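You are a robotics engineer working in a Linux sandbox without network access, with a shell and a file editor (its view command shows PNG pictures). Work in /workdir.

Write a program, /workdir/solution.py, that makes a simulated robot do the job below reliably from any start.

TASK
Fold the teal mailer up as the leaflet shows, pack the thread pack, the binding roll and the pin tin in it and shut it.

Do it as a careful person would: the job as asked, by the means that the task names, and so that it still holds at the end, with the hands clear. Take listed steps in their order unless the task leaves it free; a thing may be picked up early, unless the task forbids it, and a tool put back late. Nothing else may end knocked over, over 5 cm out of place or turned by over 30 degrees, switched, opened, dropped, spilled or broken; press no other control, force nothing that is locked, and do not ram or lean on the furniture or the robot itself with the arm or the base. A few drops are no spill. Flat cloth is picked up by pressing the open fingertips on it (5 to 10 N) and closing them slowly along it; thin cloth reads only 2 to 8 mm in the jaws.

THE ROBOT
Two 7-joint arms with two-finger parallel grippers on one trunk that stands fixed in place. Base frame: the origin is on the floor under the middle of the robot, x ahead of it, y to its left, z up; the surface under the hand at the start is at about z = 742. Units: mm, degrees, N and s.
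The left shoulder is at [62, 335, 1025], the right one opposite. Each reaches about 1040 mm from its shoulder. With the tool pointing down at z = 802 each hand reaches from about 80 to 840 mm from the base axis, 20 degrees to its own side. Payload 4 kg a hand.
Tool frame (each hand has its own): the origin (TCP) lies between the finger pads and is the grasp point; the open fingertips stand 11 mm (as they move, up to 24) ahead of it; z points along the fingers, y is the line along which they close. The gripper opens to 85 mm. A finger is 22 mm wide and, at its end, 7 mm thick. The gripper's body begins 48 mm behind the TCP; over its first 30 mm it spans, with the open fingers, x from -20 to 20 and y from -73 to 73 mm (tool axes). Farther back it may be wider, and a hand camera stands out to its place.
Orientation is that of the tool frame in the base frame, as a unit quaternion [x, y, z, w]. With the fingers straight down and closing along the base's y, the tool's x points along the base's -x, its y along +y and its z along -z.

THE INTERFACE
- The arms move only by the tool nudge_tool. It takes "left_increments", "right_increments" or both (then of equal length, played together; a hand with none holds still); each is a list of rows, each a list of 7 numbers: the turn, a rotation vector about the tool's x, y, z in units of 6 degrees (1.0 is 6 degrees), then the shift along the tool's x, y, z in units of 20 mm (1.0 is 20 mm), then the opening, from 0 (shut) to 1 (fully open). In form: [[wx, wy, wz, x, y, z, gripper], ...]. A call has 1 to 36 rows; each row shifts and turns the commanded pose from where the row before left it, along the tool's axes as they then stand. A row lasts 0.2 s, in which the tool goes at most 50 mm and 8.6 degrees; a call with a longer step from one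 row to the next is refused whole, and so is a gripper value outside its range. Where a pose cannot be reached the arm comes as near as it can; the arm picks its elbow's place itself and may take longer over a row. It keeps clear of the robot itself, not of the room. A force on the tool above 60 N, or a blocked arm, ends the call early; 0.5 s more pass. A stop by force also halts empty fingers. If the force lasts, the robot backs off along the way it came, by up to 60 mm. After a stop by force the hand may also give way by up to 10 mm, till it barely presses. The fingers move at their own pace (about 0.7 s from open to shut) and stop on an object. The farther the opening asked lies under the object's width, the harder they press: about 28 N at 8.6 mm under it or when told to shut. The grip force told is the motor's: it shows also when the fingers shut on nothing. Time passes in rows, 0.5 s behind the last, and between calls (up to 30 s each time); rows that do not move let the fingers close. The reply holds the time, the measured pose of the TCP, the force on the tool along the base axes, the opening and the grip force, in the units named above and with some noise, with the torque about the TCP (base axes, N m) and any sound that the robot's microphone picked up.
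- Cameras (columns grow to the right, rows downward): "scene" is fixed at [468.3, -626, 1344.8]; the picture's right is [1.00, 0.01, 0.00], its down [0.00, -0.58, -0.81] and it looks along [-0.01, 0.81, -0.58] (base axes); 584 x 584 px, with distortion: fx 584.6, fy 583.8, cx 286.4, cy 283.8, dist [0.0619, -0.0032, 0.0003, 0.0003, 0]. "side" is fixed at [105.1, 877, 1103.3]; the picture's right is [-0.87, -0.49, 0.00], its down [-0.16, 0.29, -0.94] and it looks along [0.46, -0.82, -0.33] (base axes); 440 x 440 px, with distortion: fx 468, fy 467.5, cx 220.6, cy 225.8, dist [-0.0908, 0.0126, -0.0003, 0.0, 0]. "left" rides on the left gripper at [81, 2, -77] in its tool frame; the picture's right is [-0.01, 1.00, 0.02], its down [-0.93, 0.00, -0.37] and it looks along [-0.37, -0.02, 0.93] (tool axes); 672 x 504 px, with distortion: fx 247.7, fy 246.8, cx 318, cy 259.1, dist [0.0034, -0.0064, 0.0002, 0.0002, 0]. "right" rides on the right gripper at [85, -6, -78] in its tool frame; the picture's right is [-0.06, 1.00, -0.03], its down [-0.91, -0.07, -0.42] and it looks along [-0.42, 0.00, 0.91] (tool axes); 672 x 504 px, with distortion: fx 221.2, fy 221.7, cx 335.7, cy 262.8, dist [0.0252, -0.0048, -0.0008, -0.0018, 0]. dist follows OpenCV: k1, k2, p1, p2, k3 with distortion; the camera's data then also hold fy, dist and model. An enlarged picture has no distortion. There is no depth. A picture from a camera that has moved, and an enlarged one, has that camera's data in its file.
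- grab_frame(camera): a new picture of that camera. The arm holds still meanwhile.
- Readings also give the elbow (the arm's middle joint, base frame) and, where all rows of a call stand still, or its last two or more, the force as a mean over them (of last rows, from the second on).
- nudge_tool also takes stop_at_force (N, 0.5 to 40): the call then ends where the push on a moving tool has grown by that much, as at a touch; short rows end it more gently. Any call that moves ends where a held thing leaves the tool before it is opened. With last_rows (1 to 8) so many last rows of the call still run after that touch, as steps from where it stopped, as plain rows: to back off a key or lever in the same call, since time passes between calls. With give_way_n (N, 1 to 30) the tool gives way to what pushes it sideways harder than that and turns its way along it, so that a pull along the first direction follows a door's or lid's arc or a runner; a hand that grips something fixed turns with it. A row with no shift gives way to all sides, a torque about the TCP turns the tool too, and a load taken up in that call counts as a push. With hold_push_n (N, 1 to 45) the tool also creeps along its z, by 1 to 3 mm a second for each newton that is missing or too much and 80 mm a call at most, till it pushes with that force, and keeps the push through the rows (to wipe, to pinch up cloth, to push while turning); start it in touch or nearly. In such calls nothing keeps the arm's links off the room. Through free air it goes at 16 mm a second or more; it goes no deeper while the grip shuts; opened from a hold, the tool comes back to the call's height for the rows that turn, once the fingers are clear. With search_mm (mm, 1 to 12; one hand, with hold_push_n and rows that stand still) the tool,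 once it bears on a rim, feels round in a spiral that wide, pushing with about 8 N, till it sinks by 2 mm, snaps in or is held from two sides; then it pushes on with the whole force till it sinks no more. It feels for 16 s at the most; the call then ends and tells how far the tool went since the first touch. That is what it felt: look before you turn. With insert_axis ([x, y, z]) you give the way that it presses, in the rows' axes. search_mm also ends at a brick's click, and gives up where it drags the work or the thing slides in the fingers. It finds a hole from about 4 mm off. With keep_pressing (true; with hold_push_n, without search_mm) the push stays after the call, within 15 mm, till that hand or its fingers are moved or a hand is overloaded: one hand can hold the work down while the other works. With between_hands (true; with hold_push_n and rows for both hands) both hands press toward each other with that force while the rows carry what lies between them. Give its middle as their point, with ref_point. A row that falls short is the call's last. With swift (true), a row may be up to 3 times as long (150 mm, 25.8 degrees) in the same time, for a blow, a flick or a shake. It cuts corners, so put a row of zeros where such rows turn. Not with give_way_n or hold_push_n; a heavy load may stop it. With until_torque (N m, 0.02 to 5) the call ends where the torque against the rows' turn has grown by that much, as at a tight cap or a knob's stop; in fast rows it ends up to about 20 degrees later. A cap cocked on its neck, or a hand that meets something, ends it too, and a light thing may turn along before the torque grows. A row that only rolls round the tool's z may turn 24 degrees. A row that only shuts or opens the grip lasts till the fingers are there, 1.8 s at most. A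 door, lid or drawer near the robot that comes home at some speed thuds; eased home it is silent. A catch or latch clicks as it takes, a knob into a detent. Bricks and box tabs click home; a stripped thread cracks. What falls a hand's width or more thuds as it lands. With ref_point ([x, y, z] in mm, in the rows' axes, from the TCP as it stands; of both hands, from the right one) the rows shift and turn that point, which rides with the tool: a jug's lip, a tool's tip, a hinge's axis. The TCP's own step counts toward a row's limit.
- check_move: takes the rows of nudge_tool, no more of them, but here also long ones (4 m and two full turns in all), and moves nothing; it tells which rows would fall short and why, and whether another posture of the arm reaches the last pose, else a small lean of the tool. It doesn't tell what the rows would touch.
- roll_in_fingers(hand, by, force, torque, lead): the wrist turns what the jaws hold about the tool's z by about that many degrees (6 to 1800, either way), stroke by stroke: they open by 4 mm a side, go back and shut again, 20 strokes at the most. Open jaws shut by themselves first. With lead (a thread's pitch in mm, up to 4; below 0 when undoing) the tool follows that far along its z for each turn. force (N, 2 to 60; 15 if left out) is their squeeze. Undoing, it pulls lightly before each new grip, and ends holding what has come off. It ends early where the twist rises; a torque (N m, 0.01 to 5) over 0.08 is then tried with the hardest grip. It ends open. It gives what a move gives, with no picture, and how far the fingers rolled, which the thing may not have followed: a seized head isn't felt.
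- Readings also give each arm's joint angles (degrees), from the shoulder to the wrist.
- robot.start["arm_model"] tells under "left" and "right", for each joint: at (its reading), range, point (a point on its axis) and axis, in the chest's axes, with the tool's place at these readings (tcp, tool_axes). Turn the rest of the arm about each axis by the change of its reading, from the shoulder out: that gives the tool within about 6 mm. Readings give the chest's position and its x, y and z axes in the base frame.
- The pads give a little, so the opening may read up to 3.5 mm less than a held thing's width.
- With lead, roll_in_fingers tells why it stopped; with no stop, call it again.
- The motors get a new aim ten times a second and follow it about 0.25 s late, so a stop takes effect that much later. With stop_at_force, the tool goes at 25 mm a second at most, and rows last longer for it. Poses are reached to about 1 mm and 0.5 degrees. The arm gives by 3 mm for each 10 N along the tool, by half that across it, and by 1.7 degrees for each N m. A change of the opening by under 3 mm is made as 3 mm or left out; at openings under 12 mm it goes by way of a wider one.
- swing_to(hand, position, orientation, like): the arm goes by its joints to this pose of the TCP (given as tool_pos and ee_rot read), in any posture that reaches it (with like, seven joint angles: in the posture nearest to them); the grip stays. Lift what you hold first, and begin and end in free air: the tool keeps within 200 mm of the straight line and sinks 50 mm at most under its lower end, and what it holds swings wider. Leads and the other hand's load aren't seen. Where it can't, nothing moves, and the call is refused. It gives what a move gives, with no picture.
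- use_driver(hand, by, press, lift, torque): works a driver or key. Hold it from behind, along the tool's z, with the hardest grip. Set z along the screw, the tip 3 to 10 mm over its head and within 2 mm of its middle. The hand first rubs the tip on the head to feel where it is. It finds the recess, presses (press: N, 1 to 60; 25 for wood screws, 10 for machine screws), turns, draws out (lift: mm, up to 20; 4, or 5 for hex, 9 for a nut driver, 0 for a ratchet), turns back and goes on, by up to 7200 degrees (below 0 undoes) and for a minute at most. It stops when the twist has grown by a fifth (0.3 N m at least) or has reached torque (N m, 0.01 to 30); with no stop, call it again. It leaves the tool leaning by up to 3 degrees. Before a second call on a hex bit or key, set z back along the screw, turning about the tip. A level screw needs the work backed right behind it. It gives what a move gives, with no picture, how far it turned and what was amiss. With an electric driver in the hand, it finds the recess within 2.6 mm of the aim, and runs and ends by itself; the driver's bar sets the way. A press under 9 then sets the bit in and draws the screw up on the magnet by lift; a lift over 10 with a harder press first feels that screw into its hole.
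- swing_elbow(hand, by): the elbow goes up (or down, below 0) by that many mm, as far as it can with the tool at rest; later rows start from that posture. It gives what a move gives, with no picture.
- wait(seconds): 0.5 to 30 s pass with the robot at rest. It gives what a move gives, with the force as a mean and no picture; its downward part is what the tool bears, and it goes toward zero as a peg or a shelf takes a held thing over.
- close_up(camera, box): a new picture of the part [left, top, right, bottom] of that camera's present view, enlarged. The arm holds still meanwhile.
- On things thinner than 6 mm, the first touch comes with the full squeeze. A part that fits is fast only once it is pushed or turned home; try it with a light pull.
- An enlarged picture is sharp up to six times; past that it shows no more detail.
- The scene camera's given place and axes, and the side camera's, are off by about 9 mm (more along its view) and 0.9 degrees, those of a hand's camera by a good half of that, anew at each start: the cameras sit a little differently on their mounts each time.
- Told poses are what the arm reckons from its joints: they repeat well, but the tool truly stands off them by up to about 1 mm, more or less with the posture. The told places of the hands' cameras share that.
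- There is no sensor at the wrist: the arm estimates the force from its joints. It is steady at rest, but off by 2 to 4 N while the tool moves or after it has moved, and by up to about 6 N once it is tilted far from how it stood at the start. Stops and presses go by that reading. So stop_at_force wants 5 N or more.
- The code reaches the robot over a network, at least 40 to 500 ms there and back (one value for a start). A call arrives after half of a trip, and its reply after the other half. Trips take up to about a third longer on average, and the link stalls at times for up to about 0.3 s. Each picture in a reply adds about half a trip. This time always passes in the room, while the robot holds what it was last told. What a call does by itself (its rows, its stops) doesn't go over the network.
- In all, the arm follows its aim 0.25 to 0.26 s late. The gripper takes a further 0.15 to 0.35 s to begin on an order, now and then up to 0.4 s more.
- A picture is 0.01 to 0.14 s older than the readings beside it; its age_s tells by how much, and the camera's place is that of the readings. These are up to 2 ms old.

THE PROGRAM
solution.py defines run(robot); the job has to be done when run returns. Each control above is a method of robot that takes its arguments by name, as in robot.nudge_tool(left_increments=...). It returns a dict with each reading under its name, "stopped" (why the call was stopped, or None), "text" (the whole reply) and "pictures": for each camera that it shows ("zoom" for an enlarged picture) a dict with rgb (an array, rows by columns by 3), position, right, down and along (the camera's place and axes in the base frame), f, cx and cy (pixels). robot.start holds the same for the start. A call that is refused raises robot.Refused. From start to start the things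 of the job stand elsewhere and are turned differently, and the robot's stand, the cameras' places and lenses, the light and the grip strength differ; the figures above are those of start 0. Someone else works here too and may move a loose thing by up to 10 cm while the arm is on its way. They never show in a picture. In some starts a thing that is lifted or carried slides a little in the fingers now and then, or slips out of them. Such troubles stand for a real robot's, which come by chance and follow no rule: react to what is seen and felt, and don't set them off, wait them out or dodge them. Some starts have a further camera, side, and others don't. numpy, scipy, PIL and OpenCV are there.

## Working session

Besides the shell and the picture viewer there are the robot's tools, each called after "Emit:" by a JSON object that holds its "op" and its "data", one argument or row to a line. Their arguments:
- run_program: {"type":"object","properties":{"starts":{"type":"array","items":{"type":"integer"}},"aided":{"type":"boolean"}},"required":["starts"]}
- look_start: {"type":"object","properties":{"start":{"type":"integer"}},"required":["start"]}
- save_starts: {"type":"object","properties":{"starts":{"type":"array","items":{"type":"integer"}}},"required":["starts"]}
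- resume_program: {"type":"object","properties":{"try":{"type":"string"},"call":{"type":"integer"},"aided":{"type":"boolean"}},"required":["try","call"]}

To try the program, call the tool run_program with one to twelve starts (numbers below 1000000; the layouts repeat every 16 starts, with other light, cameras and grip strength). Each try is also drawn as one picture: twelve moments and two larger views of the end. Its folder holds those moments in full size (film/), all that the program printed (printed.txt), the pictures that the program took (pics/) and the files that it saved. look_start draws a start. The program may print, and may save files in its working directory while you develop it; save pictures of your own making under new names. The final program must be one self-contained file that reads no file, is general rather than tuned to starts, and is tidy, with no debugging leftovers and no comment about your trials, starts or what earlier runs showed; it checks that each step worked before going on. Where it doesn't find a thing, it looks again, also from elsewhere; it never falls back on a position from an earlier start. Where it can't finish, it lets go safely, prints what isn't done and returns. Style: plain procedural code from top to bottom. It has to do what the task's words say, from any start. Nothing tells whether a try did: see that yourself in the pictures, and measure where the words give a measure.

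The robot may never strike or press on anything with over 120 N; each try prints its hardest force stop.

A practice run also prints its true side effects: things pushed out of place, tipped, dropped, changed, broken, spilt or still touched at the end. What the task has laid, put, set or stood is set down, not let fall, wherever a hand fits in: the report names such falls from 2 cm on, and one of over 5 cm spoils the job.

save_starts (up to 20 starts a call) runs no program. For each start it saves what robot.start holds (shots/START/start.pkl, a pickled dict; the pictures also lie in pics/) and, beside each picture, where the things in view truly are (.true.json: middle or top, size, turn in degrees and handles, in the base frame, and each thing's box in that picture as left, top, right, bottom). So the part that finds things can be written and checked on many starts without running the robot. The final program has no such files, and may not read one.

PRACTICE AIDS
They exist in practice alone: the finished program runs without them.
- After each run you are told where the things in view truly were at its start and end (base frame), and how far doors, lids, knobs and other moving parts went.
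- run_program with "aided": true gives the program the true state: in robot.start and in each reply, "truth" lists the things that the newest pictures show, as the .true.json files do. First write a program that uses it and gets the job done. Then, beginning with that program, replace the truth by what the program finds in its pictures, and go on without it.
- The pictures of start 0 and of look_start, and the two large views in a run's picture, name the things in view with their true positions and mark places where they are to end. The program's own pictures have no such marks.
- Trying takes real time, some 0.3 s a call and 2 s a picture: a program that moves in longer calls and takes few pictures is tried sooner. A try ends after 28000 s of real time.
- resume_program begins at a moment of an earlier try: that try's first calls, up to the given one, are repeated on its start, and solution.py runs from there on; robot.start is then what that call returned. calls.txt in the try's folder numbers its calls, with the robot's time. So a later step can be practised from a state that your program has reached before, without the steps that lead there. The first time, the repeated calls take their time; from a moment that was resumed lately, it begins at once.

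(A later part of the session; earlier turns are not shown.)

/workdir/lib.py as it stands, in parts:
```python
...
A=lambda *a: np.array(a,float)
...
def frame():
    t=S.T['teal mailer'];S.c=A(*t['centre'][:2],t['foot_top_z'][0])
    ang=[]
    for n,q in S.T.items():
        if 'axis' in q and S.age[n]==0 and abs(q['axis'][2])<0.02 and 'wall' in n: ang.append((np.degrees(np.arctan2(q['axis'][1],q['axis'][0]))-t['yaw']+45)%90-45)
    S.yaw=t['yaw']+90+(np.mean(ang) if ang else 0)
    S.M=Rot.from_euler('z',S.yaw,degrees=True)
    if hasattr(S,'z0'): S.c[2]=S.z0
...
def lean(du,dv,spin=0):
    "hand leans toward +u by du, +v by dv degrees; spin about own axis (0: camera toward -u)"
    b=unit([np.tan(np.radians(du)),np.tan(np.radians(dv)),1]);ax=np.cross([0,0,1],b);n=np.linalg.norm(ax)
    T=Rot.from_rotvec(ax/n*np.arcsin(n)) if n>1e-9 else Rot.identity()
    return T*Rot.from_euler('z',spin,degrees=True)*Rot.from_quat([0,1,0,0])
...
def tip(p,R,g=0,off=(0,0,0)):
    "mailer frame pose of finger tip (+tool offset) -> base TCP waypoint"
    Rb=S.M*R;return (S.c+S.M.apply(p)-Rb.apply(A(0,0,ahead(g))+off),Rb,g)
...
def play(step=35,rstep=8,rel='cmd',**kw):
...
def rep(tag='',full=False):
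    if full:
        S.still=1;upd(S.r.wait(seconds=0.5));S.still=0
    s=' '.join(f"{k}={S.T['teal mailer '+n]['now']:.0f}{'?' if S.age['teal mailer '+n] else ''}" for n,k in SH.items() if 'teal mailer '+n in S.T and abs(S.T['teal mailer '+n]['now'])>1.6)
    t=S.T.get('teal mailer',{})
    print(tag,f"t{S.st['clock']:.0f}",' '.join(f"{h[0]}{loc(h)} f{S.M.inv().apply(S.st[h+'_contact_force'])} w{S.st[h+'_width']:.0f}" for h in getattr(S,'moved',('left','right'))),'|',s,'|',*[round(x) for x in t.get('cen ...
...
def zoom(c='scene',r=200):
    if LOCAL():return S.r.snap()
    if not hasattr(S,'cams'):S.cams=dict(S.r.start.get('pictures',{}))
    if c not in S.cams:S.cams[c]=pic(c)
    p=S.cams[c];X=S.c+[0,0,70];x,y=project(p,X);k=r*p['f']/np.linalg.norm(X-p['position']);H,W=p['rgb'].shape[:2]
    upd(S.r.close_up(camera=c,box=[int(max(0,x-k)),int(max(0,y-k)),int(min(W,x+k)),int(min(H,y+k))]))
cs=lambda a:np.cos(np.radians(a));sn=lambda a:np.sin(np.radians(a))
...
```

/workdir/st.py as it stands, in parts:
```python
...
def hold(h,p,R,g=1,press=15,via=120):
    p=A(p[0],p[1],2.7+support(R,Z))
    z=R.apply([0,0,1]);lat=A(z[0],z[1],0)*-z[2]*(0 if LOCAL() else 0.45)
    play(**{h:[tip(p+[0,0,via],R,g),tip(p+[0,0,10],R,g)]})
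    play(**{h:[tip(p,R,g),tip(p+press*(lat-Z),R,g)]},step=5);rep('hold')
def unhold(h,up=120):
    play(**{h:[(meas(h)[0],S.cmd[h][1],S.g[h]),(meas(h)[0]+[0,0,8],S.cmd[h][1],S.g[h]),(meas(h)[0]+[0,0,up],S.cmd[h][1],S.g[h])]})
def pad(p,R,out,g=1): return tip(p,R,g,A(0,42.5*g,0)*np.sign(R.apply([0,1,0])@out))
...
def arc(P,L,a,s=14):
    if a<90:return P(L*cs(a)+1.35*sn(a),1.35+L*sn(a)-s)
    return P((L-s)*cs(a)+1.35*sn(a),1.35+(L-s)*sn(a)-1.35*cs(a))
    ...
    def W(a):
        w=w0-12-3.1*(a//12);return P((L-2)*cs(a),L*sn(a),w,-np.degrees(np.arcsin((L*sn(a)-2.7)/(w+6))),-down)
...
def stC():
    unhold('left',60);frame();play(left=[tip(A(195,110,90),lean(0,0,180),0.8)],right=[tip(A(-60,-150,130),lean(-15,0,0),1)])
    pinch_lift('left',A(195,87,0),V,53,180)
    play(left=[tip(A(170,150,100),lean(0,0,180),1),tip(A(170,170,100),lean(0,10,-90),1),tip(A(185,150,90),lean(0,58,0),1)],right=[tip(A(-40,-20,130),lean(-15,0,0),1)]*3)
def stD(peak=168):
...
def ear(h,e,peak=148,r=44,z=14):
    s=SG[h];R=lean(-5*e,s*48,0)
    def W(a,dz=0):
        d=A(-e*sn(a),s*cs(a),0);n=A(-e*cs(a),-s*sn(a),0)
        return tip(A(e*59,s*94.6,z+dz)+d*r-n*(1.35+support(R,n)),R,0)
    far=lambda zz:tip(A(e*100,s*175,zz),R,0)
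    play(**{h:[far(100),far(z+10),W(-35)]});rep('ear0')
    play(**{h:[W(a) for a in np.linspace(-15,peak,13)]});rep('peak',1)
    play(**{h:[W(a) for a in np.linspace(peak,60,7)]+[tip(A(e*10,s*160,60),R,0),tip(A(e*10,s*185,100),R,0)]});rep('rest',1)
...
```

```bash
cd /workdir && python3 - <<'E'
s=open('st.py').read()
a=s.index("    play(left=[tip(A(170,150,100)");b=s.index("def ear")
s=s[:a]+'''    play(left=[tip(A(174,150,90),lean(0,58,180),1)],right=[tip(A(-40,-20,130),lean(-15,0,0),1)])
def stD(peak=166):
    hold('right',(-12,0),lean(-15,0,0),press=12,via=80);frame()
    Q=lambda a,v=120,n=14,s=115:pad(A(59+s*cs(a)-n*sn(a),v,s*sn(a)+n*cs(a)),lean(0,58,180),V)
    play(left=[Q(0,155,20),Q(0,148,6),Q(0,134,6),Q(0,124,6),Q(0,119,9)]);rep('under',1)
    play(left=[Q(a,119-a/12) for a in range(5,96,10)]);rep('up',1);zoom('side',300)
    play(left=[Q(a,119-a/12) for a in range(85,14,-10)]+[Q(12,180)]);rep('rest',1)
    unhold('right',100);play(right=[tip(A(-20,-190,110),lean(0,-35,-90),1)],left=[tip(A(210,200,110),lean(0,10,-90),0)]);frame();hold('right',(0,-195),lean(0,-35,-90),press=15,via=60);frame()
    R=lean(0,10,-90);P=lambda r,z,v=111:tip(A(59+r+7,v,z+2),R,0)
    play(left=[P(172,60,170),P(172,40)]+[arc(P,162,a,20) for a in range(25,136,11)]);rep('over',1);zoom('side',300)
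    P=lambda r,z:tip(A(59+r+7,20,z+2),R,0)
    play(left=[arc(P,59,a,13) for a in np.linspace(130,peak,7)]);rep('peak',1);zoom('side',300)
    play(left=[arc(P,59,a,13) for a in np.linspace(peak,90,6)]+[P(30,46),P(60,46),P(90,46),tip(A(150,220,100),R,0),tip(A(120,200,100),lean(0,48,0),0)]);rep('rest',1)
'''+s[b:]
s=s.replace("tip(A(e*100,s*175,zz),R,0)","tip(A(e*125,s*165,zz),R,0)").replace("W(-35)]","W(-42)]")
open('st.py','w').write(s)
E
./loc - 'stA();stB();stC();r.snap();save("C");r.view=(120,20);stD();save("D");stG();r.snap();stH();r.snap();save("H")' | cut -c1-190 | tail -n +14
```

```text
 t37 l[195.  109.   89.6] f[ 0. -0. -0.] w56 | F=90 lfe=-18 rfe=-18 lw=21 | 443 122 736 -89 0
hold t44 r[-12.   -0.    5.3] f[ 0.2 -0.  24.4] w85 | F=90 lfe=-18 rfe=-18 lw=21 | 443 122 735 -89 0
under t46 l[174.   96.5  45. ] f[ 0.   0.1 -0. ] w85 | F=90 lfe=-18 rfe=-18 lw=22 | 443 122 735 -89 0
up t49 l[ 35.4  89.3 149.7] f[0.7 1.5 0.8] w85 | F=89 B=76 lfe=-18 rfe=-18 lid=8 lw=61 | 443 121 735 -88 0
rest t52 l[168.6 157.5  73.6] f[-0. -0.  0.] w85 | F=89 B=22 lfe=-18 rfe=-18 lid=-2 lw=26 | 443 121 735 -89 0
hold t59 r[   0.  -195.     8.3] f[ 0.1  0.2 29.7] w86 | F=89 B=22 lfe=-18 rfe=-18 lid=-2 lw=26 | 443 121 735 -89 0
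   ! ['left lid wing/left_fol-1 5', 'left back ear/left outer wall 0']
over t63 l[-33.5 111.4 105.3] f[0.  0.7 1.1] w-0 | F=89 B=121 lfe=-18 rfe=-18 lid=15 lw=33 | 441 121 735 -88 0
   ! ['right back ear/right outer wall 23', 'front wall/tuck flap 5', 'back wall/left lid wing 36', 'base/left lid wing 47']
peak t66 l[25.  38.1 27.6] f[ 7.3 38.5 24.7] w-0 | F=77 B=79 lfe=-17 rfe=-19 rbe=4 lid=106 lw=107 tk=-30 | 467 64 735 -96 0
   ! ['base/left lid wing 18', 'front wall/tuck flap 2', 'back wall/left lid wing 34', 'right back ear/right outer wall 9', 'lid/left_folb-1 2']
rest t73 l[120. 200. 100.] f[0. 0. 0.] w-0 | F=89 B=40 lfe=-17 rfe=-19 rbe=5 lid=62 lw=59 tk=-20 | 477 65 735 -100 0
   ! ['left back ear/left_fol-1 4']
ear0 t75 l[ 97.7 119.1  13.9] f[ 0.3  0.2 -0.1] w-0 | F=89 B=52 lfe=-17 rfe=-19 lbe=6 rbe=5 lid=59 lw=59 tk=-20 | 477 65 735 -100 0
   ! ['left back ear/left_fol-1 5', 'left lid wing/left back ear 4', 'left back ear/left_folb-1 2']
peak t79 l[24.6 64.8 14.2] f[-0.5  1.4  0.4] w-0 | F=89 B=33 lfe=-17 rfe=-19 lbe=100 rbe=5 lid=53 lw=95 tk=-20 | 477 65 735 -100 0
   ! ['left lid wing/left back ear 1', 'left back ear/left_folb-1 2', 'left back ear/left_link-1 0']
rest t82 l[ 10. 185. 100.] f[-0. -0. -0.] w-0 | F=89 B=40 lfe=-17 rfe=-19 lbe=64 rbe=5 lid=53 lw=65 tk=-20 | 477 65 735 -100 0
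   ! ['left front ear/left_link-1 2']
ear0 t84 l[-97.7 119.4  14.5] f[-0.3  0.7  1.1] w0 | F=89 B=40 lfe=-17 rfe=-19 lbe=64 rbe=5 lid=53 lw=65 tk=-20 | 477 65 735 -100 0
   ! ['left front ear/left_link-1 1']
peak t88 l[-24.6  64.5  14.3] f[0.4 0.9 0.5] w-0 | F=89 B=40 lfe=147 rfe=-19 lbe=64 rbe=5 lid=53 lw=65 tk=-20 | 477 65 735 -100 0
rest t91 l[-10. 185. 100.] f[ 0. -0. -0.] w-0 | F=86 B=40 lfe=86 rfe=-19 lbe=64 rbe=5 lid=53 lw=65 tk=-20 | 477 65 735 -100 0
hold t96 l[ -0.  192.    4.9] f[-0.  -0.2 27.5] w86 | F=86 B=40 lfe=86 rfe=-19 lbe=64 rbe=5 lid=53 lw=65 tk=-20 | 477 65 736 -100 0
   ! ['right back ear/right_fol1 1']
ear0 t102 r[  97.7 -119.1   14. ] f[ 0.2 -0.1 -0.1] w-0 | F=86 B=50 lfe=86 rfe=-19 lbe=64 rbe=10 lid=53 lw=65 tk=-20 | 477 65 735 -100 0
   ! ['right back ear/right_fol1 1']
peak t106 r[ 24.7 -64.5  13.9] f[-0.2 -1.  -0.2] w-0 | F=86 B=48 lfe=86 rfe=-19 lbe=64 rbe=130 lid=54 lw=65 tk=-20 | 476 65 736 -100 1
   ! ['right back ear/right_fol1 1']
rest t109 r[  10. -185.  100.] f[-0.  0. -0.] w-0 | F=86 B=43 lfe=86 rfe=-19 lbe=64 rbe=54 lid=54 lw=65 tk=-20 | 477 65 735 -100 0
ear0 t111 r[ -97.6 -119.1   14. ] f[ 0.  0. -0.] w-0 | F=86 B=43 lfe=86 rfe=-19 lbe=64 rbe=54 lid=54 lw=65 tk=-20 | 477 65 735 -100 0
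peak t115 r[-24.6 -64.5  14.1] f[ 0.3 -0.9  0.2] w-0 | F=89 B=43 lfe=86 rfe=149 lbe=64 rbe=54 lid=54 lw=65 tk=-20 | 479 65 735 -99 0
rest t118 r[ -10. -185.  100.] f[ 0.  0. -0.] w-0 | F=86 B=43 lfe=86 rfe=88 lbe=64 rbe=54 lid=54 lw=65 tk=-20 | 478 65 735 -100 0
```

```bash
cd /workdir && python3 - <<'E'
s=open('st.py').read()
s=s.replace('''    P=lambda r,z:tip(A(59+r+7,20,z+2),R,0)
    play(left=[arc(P,59,a,13) for a in np.linspace(130,peak,7)])''','''    P=lambda r,z:tip(A(59+r+7,40,z+2),R,0)
    play(left=[arc(P,162,133,20),arc(P,120,128,20),arc(P,80,120,20)]+[arc(P,59,a,13) for a in np.linspace(120,peak,7)])''')
open('st.py','w').write(s)
E
./loc C 'r.view=(120,20);stD();save("D");stG();r.snap();stH();r.snap();save("H")' | cut -c1-190 | tail -n +7
```

```text
over t63 l[-33.5 111.4 105.3] f[-0.1  0.9  1.3] w-0 | F=89 B=120 lfe=-18 rfe=-18 lid=15 lw=34 | 441 121 735 -88 0
   ! ['right back ear/right outer wall 20', 'front wall/left lid wing 11', 'front wall/lid 9', 'back wall/left lid wing 35', 'front wall/right lid wing 5', 'front wall/tuck flap 2']
peak t67 l[22.8 50.3 19.7] f[ 2.5 22.2  8.1] w-0 | F=113 B=72 lfe=-18 rfe=-19 rbe=-4 rt=-3 ri=3 lid=108 lw=101 | 464 80 735 -94 0
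   ! ['front wall/tuck flap 2', 'back wall/left lid wing 24', 'front wall/lid 1', 'lid/left_folb-1 15', 'right back ear/right outer wall 4', 'left lid wing/left_folb-1 1']
rest t74 l[120. 200. 100.] f[0. 0. 0.] w-0 | F=89 B=49 lfe=-18 rfe=-19 rbe=-3 lid=59 lw=65 | 480 82 736 -100 0
ear0 t76 l[ 97.7 119.1  14.1] f[0.2 0.2 0.1] w-0 | F=89 B=55 lfe=-18 rfe=-19 lbe=4 rbe=-3 lid=58 lw=65 | 480 82 736 -99 0
   ! ['left back ear/left_fol-1 1', 'left lid wing/left back ear 5', 'left lid wing/left_folb-1 2', 'left lid wing/left_cpl-1 1']
peak t79 l[24.8 64.8 14.1] f[-0.1  1.5  0.2] w-0 | F=89 B=63 lfe=-18 rfe=-19 lbe=143 rbe=-3 lid=46 lw=99 | 478 82 736 -99 0
   ! ['left lid wing/left_cpl-1 1', 'left lid wing/left back ear 4']
rest t83 l[ 10. 185. 100.] f[-0. -0. -0.] w-0 | F=89 B=63 lfe=-18 rfe=-19 lbe=113 rbe=-3 lid=42 lw=68 | 478 83 735 -99 0
   ! ['left lid wing/left back ear 3', 'left front ear/left_link-1 1']
ear0 t85 l[-97.6 119.1  14.1] f[-0.1  0.1  0.3] w0 | F=89 B=62 lfe=-18 rfe=-19 lbe=111 rbe=-3 lid=42 lw=67 | 478 83 735 -99 0
   ! ['left front ear/left_link-1 0', 'left lid wing/left back ear 3']
peak t88 l[-24.6  64.5  14.3] f[0.4 0.8 0.6] w-0 | F=89 B=62 lfe=147 rfe=-19 lbe=109 rbe=-3 lid=42 lw=67 | 480 83 736 -99 0
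   ! ['left lid wing/left back ear 3']
rest t92 l[-10. 185. 100.] f[ 0. -0. -0.] w-0 | F=87 B=62 lfe=85 rfe=-19 lbe=107 rbe=-3 lid=41 lw=67 | 479 83 735 -99 0
   ! ['left lid wing/left back ear 3']
   ! ['left lid wing/left back ear 3']
hold t96 l[  0.  192.    4.8] f[ 0.  -0.2 27.4] w86 | F=87 B=62 lfe=85 rfe=-19 lbe=106 rbe=-3 lid=41 lw=67 | 480 83 735 -99 0
   ! ['left lid wing/left back ear 3']
   ! ['left lid wing/left back ear 3']
   ! ['left lid wing/left back ear 3']
ear0 t103 r[  97.6 -119.    14. ] f[0. 0. 0.] w0 | F=87 B=62 lfe=85 rfe=-19 lbe=105 rbe=-3 lid=41 lw=67 | 480 83 736 -99 0
   ! ['left lid wing/left back ear 3', 'right back ear/right_fol1 1']
peak t107 r[ 24.7 -64.5  14.1] f[-0.1 -0.9  0.1] w-0 | F=87 B=63 lfe=85 rfe=-19 lbe=104 rbe=143 lid=40 lw=67 | 478 83 736 -100 0
   ! ['left lid wing/left back ear 3']
rest t110 r[  10. -185.  100.] f[-0.  0. -0.] w-0 | F=87 B=60 lfe=85 rfe=-19 lbe=103 rbe=80 lid=40 lw=67 | 478 83 736 -100 0
   ! ['left lid wing/left back ear 3']
ear0 t112 r[ -97.6 -119.1   14. ] f[ 0.  0. -0.] w-0 | F=87 B=60 lfe=85 rfe=-19 lbe=103 rbe=80 lid=40 lw=67 | 478 83 736 -100 0
   ! ['left lid wing/left back ear 3']
peak t116 r[-24.7 -64.6  14. ] f[ 0.3 -1.   0.1] w-0 | F=89 B=59 lfe=85 rfe=148 lbe=103 rbe=80 lid=40 lw=67 | 480 83 736 -99 0
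   ! ['left lid wing/left back ear 3']
rest t119 r[ -10. -185.  100.] f[ 0.  0. -0.] w-0 | F=86 B=59 lfe=85 rfe=87 lbe=103 rbe=80 lid=40 lw=67 | 480 83 736 -99 0
```

```bash
cd /workdir && ls && cat lib.py
```

```text
__pycache__
cam.py
e1.py
last
lib.py
loc
mk
pics
runs
shots
sim.py
solution.py
st.py
st_old.py
start0
states
tr.py
import numpy as np, time, cv2
from scipy.spatial.transform import Rotation as Rot
np.set_printoptions(precision=1,suppress=True,linewidth=200)
A=lambda *a: np.array(a,float)
unit=lambda v: np.asarray(v,float)/np.linalg.norm(v)
class S: pass
import builtins
LOCAL=lambda:type(getattr(S,'r',0)).__name__=='Sim'
def print(*a):
    if LOCAL():return builtins.print(*a)
    with open('log.txt','a') as f: builtins.print(*a,file=f)
def init(robot):
    S.r=robot;S.st={};S.T={};S.age={};upd(robot.start)
    if 'left_tool_pos' not in S.st: upd(robot.wait(seconds=0.5))
    S.cmd={h:meas(h) for h in ('left','right')}
    S.g={h:min(1,max(0,round(S.st[h+'_width']/85,2))) for h in ('left','right')}
def upd(r):
    S.st.update({k:v for k,v in r.items() if k not in('truth','pictures')})
    for k in S.age:S.age[k]+=('clock' in r and not getattr(S,'still',0))
    for t in r.get('truth',[]): S.T[t['name']]=t;S.age[t['name']]=0
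    return r
def meas(h): return np.array(S.st[h+'_tool_pos'],float),Rot.from_quat(S.st[h+'_ee_rot'])
def frame():
    t=S.T['teal mailer'];S.c=A(*t['centre'][:2],t['foot_top_z'][0])
    ang=[]
    for n,q in S.T.items():
        if 'axis' in q and S.age[n]==0 and abs(q['axis'][2])<0.02 and 'wall' in n: ang.append((np.degrees(np.arctan2(q['axis'][1],q['axis'][0]))-t['yaw']+45)%90-45)
    S.yaw=t['yaw']+90+(np.mean(ang) if ang else 0)
    S.M=Rot.from_euler('z',S.yaw,degrees=True)
    if hasattr(S,'z0'): S.c[2]=S.z0
def ori(z,x):
    z=unit(z);x=unit(A(*x)-z*(z@x));return Rot.from_matrix(np.c_[x,np.cross(z,x),z])
def lean(du,dv,spin=0):
    "hand leans toward +u by du, +v by dv degrees; spin about own axis (0: camera toward -u)"
    b=unit([np.tan(np.radians(du)),np.tan(np.radians(dv)),1]);ax=np.cross([0,0,1],b);n=np.linalg.norm(ax)
    T=Rot.from_rotvec(ax/n*np.arcsin(n)) if n>1e-9 else Rot.identity()
    return T*Rot.from_euler('z',spin,degrees=True)*Rot.from_quat([0,1,0,0])
def ahead(g): return np.sqrt(57.5**2-(37-42.5*(1-g))**2)-33
def tip(p,R,g=0,off=(0,0,0)):
    "mailer frame pose of finger tip (+tool offset) -> base TCP waypoint"
    Rb=S.M*R;return (S.c+S.M.apply(p)-Rb.apply(A(0,0,ahead(g))+off),Rb,g)
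def loc(h):
    p,R=meas(h);return S.M.inv().apply(p+R.apply([0,0,ahead(S.st[h+'_width']/85)])-S.c)
def play(step=35,rstep=8,rel='cmd',**kw):
    paths={h:kw.pop(h) for h in('left','right') if h in kw}
    S.moved=list(paths)
    rows={h:[] for h in paths};ends={h:[] for h in paths}
    cur={h:(S.cmd[h] if rel=='cmd' else meas(h))+(S.g[h],) for h in paths}
    for i in range(len(next(iter(paths.values())))):
        n=1
        for h in paths:
            p,R,g=paths[h][i];p0,R0,_=cur[h]
            n=max(n,np.linalg.norm(p-p0)/step,np.degrees((R0.inv()*R).magnitude())/rstep)
        n=int(np.ceil(n))
        for h in paths:
            p,R,g=paths[h][i];p0,R0,g0=cur[h];rv=(R0.inv()*R).as_rotvec();Rc=R0
            for k in range(n):
                rows[h].append([float(x) for x in list(np.degrees(rv)/n/6)+list(Rc.inv().apply((p-p0)/n)/20)+[g0+(g-g0)*(k+1)/n]])
                Rc=Rc*Rot.from_rotvec(rv/n);ends[h].append((p0+(p-p0)*(k+1)/n,Rc))
            cur[h]=(p,R,g)
    N=len(rows[h])
    for a in range(0,N,36):
        r=upd(S.r.nudge_tool(**{h+'_increments':rows[h][a:a+36] for h in rows},**kw))
        for h in rows:
            S.cmd[h]=ends[h][min(N,a+36)-1];S.g[h]=rows[h][min(N,a+36)-1][6]
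        extra=[l for l in r['text'].split('\n') if not l.startswith(('clock','left_','right_','chest','left joints','right joints'))]
        if extra: print('   !',[e[:50] if 'as was asked' in e else e for e in extra])
        if r['stopped'] or 'out of reach' in r['text']:
            for h in rows:S.cmd[h]=meas(h)
            break
        for h in rows:
            e=meas(h)[0]-S.cmd[h][0];ea=np.degrees((meas(h)[1].inv()*S.cmd[h][1]).magnitude())
            if np.linalg.norm(e)>4+np.linalg.norm(S.st[h+'_contact_force'])*0.6 or ea>2: print('   off',h,e,round(ea,1),S.st[h+'_joint angles'])
    return r
SH={'front wall':'F','back wall':'B','left front ear':'lfe','right front ear':'rfe','left back ear':'lbe','right back ear':'rbe','left outer wall':'lo','left wall top':'lt','left inner wall':'li','right outer wall':'ro','right wall top':'rt','right inner wall':'ri','lid':'lid','left lid wing':'lw','right lid wing':'rw','tuck flap':'tk'}
def rep(tag='',full=False):
    if full:
        S.still=1;upd(S.r.wait(seconds=0.5));S.still=0
    s=' '.join(f"{k}={S.T['teal mailer '+n]['now']:.0f}{'?' if S.age['teal mailer '+n] else ''}" for n,k in SH.items() if 'teal mailer '+n in S.T and abs(S.T['teal mailer '+n]['now'])>1.6)
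    t=S.T.get('teal mailer',{})
    print(tag,f"t{S.st['clock']:.0f}",' '.join(f"{h[0]}{loc(h)} f{S.M.inv().apply(S.st[h+'_contact_force'])} w{S.st[h+'_width']:.0f}" for h in getattr(S,'moved',('left','right'))),'|',s,'|',*[round(x) for x in t.get('centre',[])+[t.get('yaw',0),t.get('tilt',0)]])
def pic(c): return upd(S.r.grab_frame(camera=c))['pictures'][c]
def project(p,X):
    d=np.asarray(X,float)-p['position']
    z=d@p['along'];x=d@p['right']/z;y=d@p['down']/z
    if 'dist' in p:
        k1,k2,p1,p2,k3=p['dist'];r=x*x+y*y;s=1+k1*r+k2*r*r+k3*r**3
        x,y=x*s+2*p1*x*y+p2*(r+2*x*x),y*s+p1*(r+2*y*y)+2*p2*x*y
    return np.stack([p['cx']+p['f']*x,p['cy']+p.get('fy',p['f'])*y],-1)
def zoom(c='scene',r=200):
    if LOCAL():return S.r.snap()
    if not hasattr(S,'cams'):S.cams=dict(S.r.start.get('pictures',{}))
    if c not in S.cams:S.cams[c]=pic(c)
    p=S.cams[c];X=S.c+[0,0,70];x,y=project(p,X);k=r*p['f']/np.linalg.norm(X-p['position']);H,W=p['rgb'].shape[:2]
    upd(S.r.close_up(camera=c,box=[int(max(0,x-k)),int(max(0,y-k)),int(min(W,x+k)),int(min(H,y+k))]))
cs=lambda a:np.cos(np.radians(a));sn=lambda a:np.sin(np.radians(a))

def swing(h,wp,like=None):
    kw={} if like is None else {'like':[float(x) for x in like]}
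    r=upd(S.r.swing_to(hand=h,position=[float(x) for x in wp[0]],orientation=[float(x) for x in wp[1].as_quat()],**kw));S.cmd[h]=wp[:2]
    print('swing',h,meas(h)[0]-wp[0],S.st[h+'_joint angles'],r['stopped'])
def shift(h,d,g=None): return (S.cmd[h][0]+S.M.apply(d),S.cmd[h][1],S.g[h] if g is None else g)
def ang(k):
    n=[a for a,b in SH.items() if b==k][0];return S.T.get('teal mailer '+n,{}).get('now',0)
```

```bash
cd /workdir && cat st.py && cat mk last loc && cat e1.py
```

```text
OTHER={'left':'right','right':'left'};SG={'left':1,'right':-1}
U=A(1,0,0);V=A(0,1,0);Z=A(0,0,1)
def support(R,n,hx=11,hy=7):
    t=R.inv().apply(n);return abs(t[0])*hx+abs(t[1])*hy
def hold(h,p,R,g=1,press=15,via=120):
    p=A(p[0],p[1],2.7+support(R,Z))
    z=R.apply([0,0,1]);lat=A(z[0],z[1],0)*-z[2]*(0 if LOCAL() else 0.45)
    play(**{h:[tip(p+[0,0,via],R,g),tip(p+[0,0,10],R,g)]})
    play(**{h:[tip(p,R,g),tip(p+press*(lat-Z),R,g)]},step=5);rep('hold')
def unhold(h,up=120):
    play(**{h:[(meas(h)[0],S.cmd[h][1],S.g[h]),(meas(h)[0]+[0,0,8],S.cmd[h][1],S.g[h]),(meas(h)[0]+[0,0,up],S.cmd[h][1],S.g[h])]})
def pad(p,R,out,g=1): return tip(p,R,g,A(0,42.5*g,0)*np.sign(R.apply([0,1,0])@out))
def padder(hinge,out,spin,g=0.6,ln=6):
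    R=lean(ln*out[0],ln*out[1],spin);return lambda r,z:pad(hinge+out*r+[0,0,z],R,out,g)
def lift_edge(h,P,L,to=45,push=14,down=6):
    play(**{h:[P(L+8,80),P(L+8,15)]})
    aa=[0,4,8,12,16,22,30]+list(np.linspace(30,to,int(np.ceil((to-30)/10))+1)[1:])
    play(**{h:[P(L+8,4),P(L+7,-down),P(L+1,-down),P(L-push/2,-down),P(L-push,-down),P(L-push,-down)]+[P(L*cs(a)-np.interp(a,[20,60],[push,6]),L*sn(a)-np.interp(a,[0,45],[0,4])) for a in aa]});rep('lifted')
def arc(P,L,a,s=14):
    if a<90:return P(L*cs(a)+1.35*sn(a),1.35+L*sn(a)-s)
    return P((L-s)*cs(a)+1.35*sn(a),1.35+(L-s)*sn(a)-1.35*cs(a))
def stA():
    swing('right',tip(A(-60,-120,200),lean(0,0,-90),1),[30,30,0,90,0,60,0])
    swing('left',tip(A(40,100,200),lean(25,0,180),1),[20,40,0,70,0,70,0])
def stB():
    hold('left',(42,-25),lean(25,0,180),press=16);frame()
    P=padder(A(-59,-25,0),-U,-90);lift_edge('right',P,59.5,50)
    play(right=[P(50,40),P(62,28),P(66,8)]);rep('',1);frame()
    P=padder(A(-59,-25,0),-U,-90,0.4)
    play(right=[arc(P,59.5,a) for a in range(20,101,10)]);rep('up')
    play(right=[arc(P,59.5,a) for a in (90,75,60,45)]);rep('',1)
    unhold('left',15);frame();hold('left',(115,-25),lean(15,0,180),via=15,press=12);frame()
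    play(right=[arc(P,59.5,a) for a in np.linspace(50,168,13)]);rep('peak')
    play(right=[arc(P,59.5,a) for a in np.linspace(160,70,7)]+[P(20,100)]);rep('rest',1)
def pinch_lift(h,hinge,out,L,spin,to=48,down=14):
    def P(r,z,w,ph,dz=0):
        R=lean(ph*out[0],ph*out[1],spin);return pad(hinge+out*r+[0,0,z+dz],R,out,w/85)
    w0=L+6+9
    def W(a):
        w=w0-12-3.1*(a//12);return P((L-2)*cs(a),L*sn(a),w,-np.degrees(np.arcsin((L*sn(a)-2.7)/(w+6))),-down)
    play(**{h:[P(L+6,60,w0,3),P(L+6,15,w0,3)]})
    play(**{h:[P(L+6,4,w0,3),P(L+6,0,w0,3,-down/2),P(L+6,0,w0,3,-down)]+[P(L-2,0,w0-12,3,-down)]*3+[W(a) for a in range(4,to+1,4)]});rep('plift',1)
    g=S.g[h]+0.15
    d=6.4*(out*cs(to)+Z*sn(to))
    play(**{h:[shift(h,d,g),shift(h,d,g),shift(h,d+Z*down/2,g),shift(h,d+Z*(down+4),g),shift(h,d+Z*(down+60),g)]});rep('',1)
def stC():
    unhold('left',60);frame();play(left=[tip(A(195,110,90),lean(0,0,180),0.8)],right=[tip(A(-60,-150,130),lean(-15,0,0),1)])
    pinch_lift('left',A(195,87,0),V,53,180)
    play(left=[tip(A(174,150,90),lean(0,58,180),1)],right=[tip(A(-40,-20,130),lean(-15,0,0),1)])
def stD(peak=166):
    hold('right',(-12,0),lean(-15,0,0),press=12,via=80);frame()
    Q=lambda a,v=120,n=14,s=115:pad(A(59+s*cs(a)-n*sn(a),v,s*sn(a)+n*cs(a)),lean(0,58,180),V)
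    play(left=[Q(0,155,20),Q(0,148,6),Q(0,134,6),Q(0,124,6),Q(0,119,9)]);rep('under',1)
    play(left=[Q(a,119-a/12) for a in range(5,96,10)]);rep('up',1);zoom('side',300)
    play(left=[Q(a,119-a/12) for a in range(85,14,-10)]+[Q(12,180)]);rep('rest',1)
    unhold('right',100);play(right=[tip(A(-20,-190,110),lean(0,-35,-90),1)],left=[tip(A(210,200,110),lean(0,10,-90),0)]);frame();hold('right',(0,-195),lean(0,-35,-90),press=15,via=60);frame()
    R=lean(0,10,-90);P=lambda r,z,v=111:tip(A(59+r+7,v,z+2),R,0)
    play(left=[P(172,60,170),P(172,40)]+[arc(P,162,a,20) for a in range(25,136,11)]);rep('over',1);zoom('side',300)
    P=lambda r,z:tip(A(59+r+7,40,z+2),R,0)
    play(left=[arc(P,162,133,20),arc(P,120,128,20),arc(P,80,120,20)]+[arc(P,59,a,13) for a in np.linspace(120,peak,7)]);rep('peak',1);zoom('side',300)
    play(left=[arc(P,59,a,13) for a in np.linspace(peak,90,6)]+[P(30,46),P(60,46),P(90,46),tip(A(150,220,100),R,0),tip(A(120,200,100),lean(0,48,0),0)]);rep('rest',1)
def ear(h,e,peak=148,r=44,z=14):
    s=SG[h];R=lean(-5*e,s*48,0)
    def W(a,dz=0):
        d=A(-e*sn(a),s*cs(a),0);n=A(-e*cs(a),-s*sn(a),0)
        return tip(A(e*59,s*94.6,z+dz)+d*r-n*(1.35+support(R,n)),R,0)
    far=lambda zz:tip(A(e*125,s*165,zz),R,0)
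    play(**{h:[far(100),far(z+10),W(-42)]});rep('ear0')
    play(**{h:[W(a) for a in np.linspace(-15,peak,13)]});rep('peak',1)
    play(**{h:[W(a) for a in np.linspace(peak,60,7)]+[tip(A(e*10,s*160,60),R,0),tip(A(e*10,s*185,100),R,0)]});rep('rest',1)
def stG():
    frame();ear('left',1);ear('left',-1)
def stH():
    hold('left',(0,192),lean(0,15,-90),via=80,press=14);unhold('right',100);play(right=[tip(A(0,-200,100),lean(0,-48,0),0)]);frame();ear('right',1);ear('right',-1)
#!/bin/bash
cat lib.py "$@" > solution.py; python3 -m py_compile solution.py
#!/usr/bin/env python3
# prints last run's output, makes pics/a.jpg of its pictures. usage: last [pattern] [cols] [size]
import sys,glob,os,cv2,numpy as np
d=os.environ.get('D') or sorted(glob.glob('/workdir/runs/*'),key=lambda s:int(os.path.basename(s).split('_')[0]))[-1];print(d)
if not os.environ.get('Q'):[print(open(x).read()[-9000:]) for x in glob.glob(d+'/**/log.txt',recursive=True)]
pat=sys.argv[1] if len(sys.argv)>1 else '';cols=int(sys.argv[2]) if len(sys.argv)>2 else 3;sz=int(sys.argv[3]) if len(sys.argv)>3 else 450
f=[x for x in sorted(glob.glob(d+f'/pics/*{pat}*.png')) if not os.path.basename(x).startswith('000')]
if os.environ.get('SL'): f=eval('f['+os.environ['SL']+']')
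ims=[]
for x in f:
    im=cv2.imread(x);k=sz/max(im.shape[:2]);im=cv2.resize(im,None,fx=k,fy=k,interpolation=cv2.INTER_AREA);im=(255*(im/255)**0.75).astype(np.uint8);cv2.putText(im,os.path.basename(x)[:-4],(3,14),0,0.5,(0,0,255),1);ims.append(im)
if ims:
    H=max(i.shape[0] for i in ims);cols=min(cols,len(ims));out=np.zeros((-(-len(ims)//cols)*H,cols*sz,3),np.uint8)
    for i,im in enumerate(ims):out[i//cols*H:i//cols*H+im.shape[0],i%cols*sz:i%cols*sz+im.shape[1]]=im
    cv2.imwrite('/workdir/pics/a.jpg',out)
#!/usr/bin/env python3
# loc FROM 'code' [SAVEAS]
import sys,pickle,os
from sim import Sim
import sim
exec(open('lib.py').read());exec(open('st.py').read())
os.makedirs('states',exist_ok=True)
r=Sim(state=None if sys.argv[1]=='-' else pickle.load(open('states/'+sys.argv[1],'rb')),**eval('dict('+os.environ.get('P','')+')'))
init(r);frame();S.cmd={h:tuple(v[:2]) for h,v in r.cmd.items()};S.g={h:v[2] for h,v in r.cmd.items()}
def save(n):pickle.dump(r.state(),open('states/'+n,'wb'))
exec(sys.argv[2]);r.save()
def run(robot):
    init(robot);frame();S.c0=S.c
    swing('right',tip(A(-60,-120,200),lean(0,0,-90),1),[30,30,0,90,0,60,0])
    swing('left',tip(A(40,100,200),lean(25,0,180),1),[20,40,0,70,0,70,0])
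    hold('left',(42,-10),lean(25,0,180),g=1,press=16);frame()
    P=lift_edge('right',A(-59,-25,0),A(-1,0,0),59.5,-90,95);zoom('side',200)
    play(right=[P(20,42),P(50,35),P(60,100)]);rep('',1)
    unhold('left',100);play(left=[tip(A(0,190,120),lean(0,30,90),1)]);frame();hold('left',(0,195),lean(0,35,90),press=14);frame()
    out=A(-1,0,0);R=lean(-6,0,-90);P=lambda r,z:pad(A(-59,-25,0)+out*r+[0,0,z],R,out,0.4)
    W=lambda a,r=46:P(r*cs(a)+1.35*sn(a),1.35+r*sn(a)-1.35*cs(a))
    play(right=[P(60,100),P(55,30)])
    for pk in (130,142,154,166):
        play(right=[W(a) for a in np.linspace(45,pk,11)]);rep('peak',1)
        if pk>150:zoom('side',200)
        play(right=[W(a) for a in np.linspace(pk,70,7)]+[W(60,50)]);rep('rest',1)
    play(right=[P(40,100),P(-10,100)]);rep('',1)
    R=lean(0,0,-90);P=lambda r,z:pad(A(-59,-25,0)+out*r+[0,0,z],R,-out,0.4)
    W=lambda a,r=46:P(r*cs(a)-1.35*sn(a),1.35+r*sn(a)+1.35*cs(a))
    play(right=[P(-15,100),P(-15,45)])
    for pk in (70,50,30,10):
        play(right=[W(a) for a in np.linspace(100,pk,8)]);rep('peak',1)
        play(right=[W(a) for a in np.linspace(pk,90,7)]);rep('rest',1)
```

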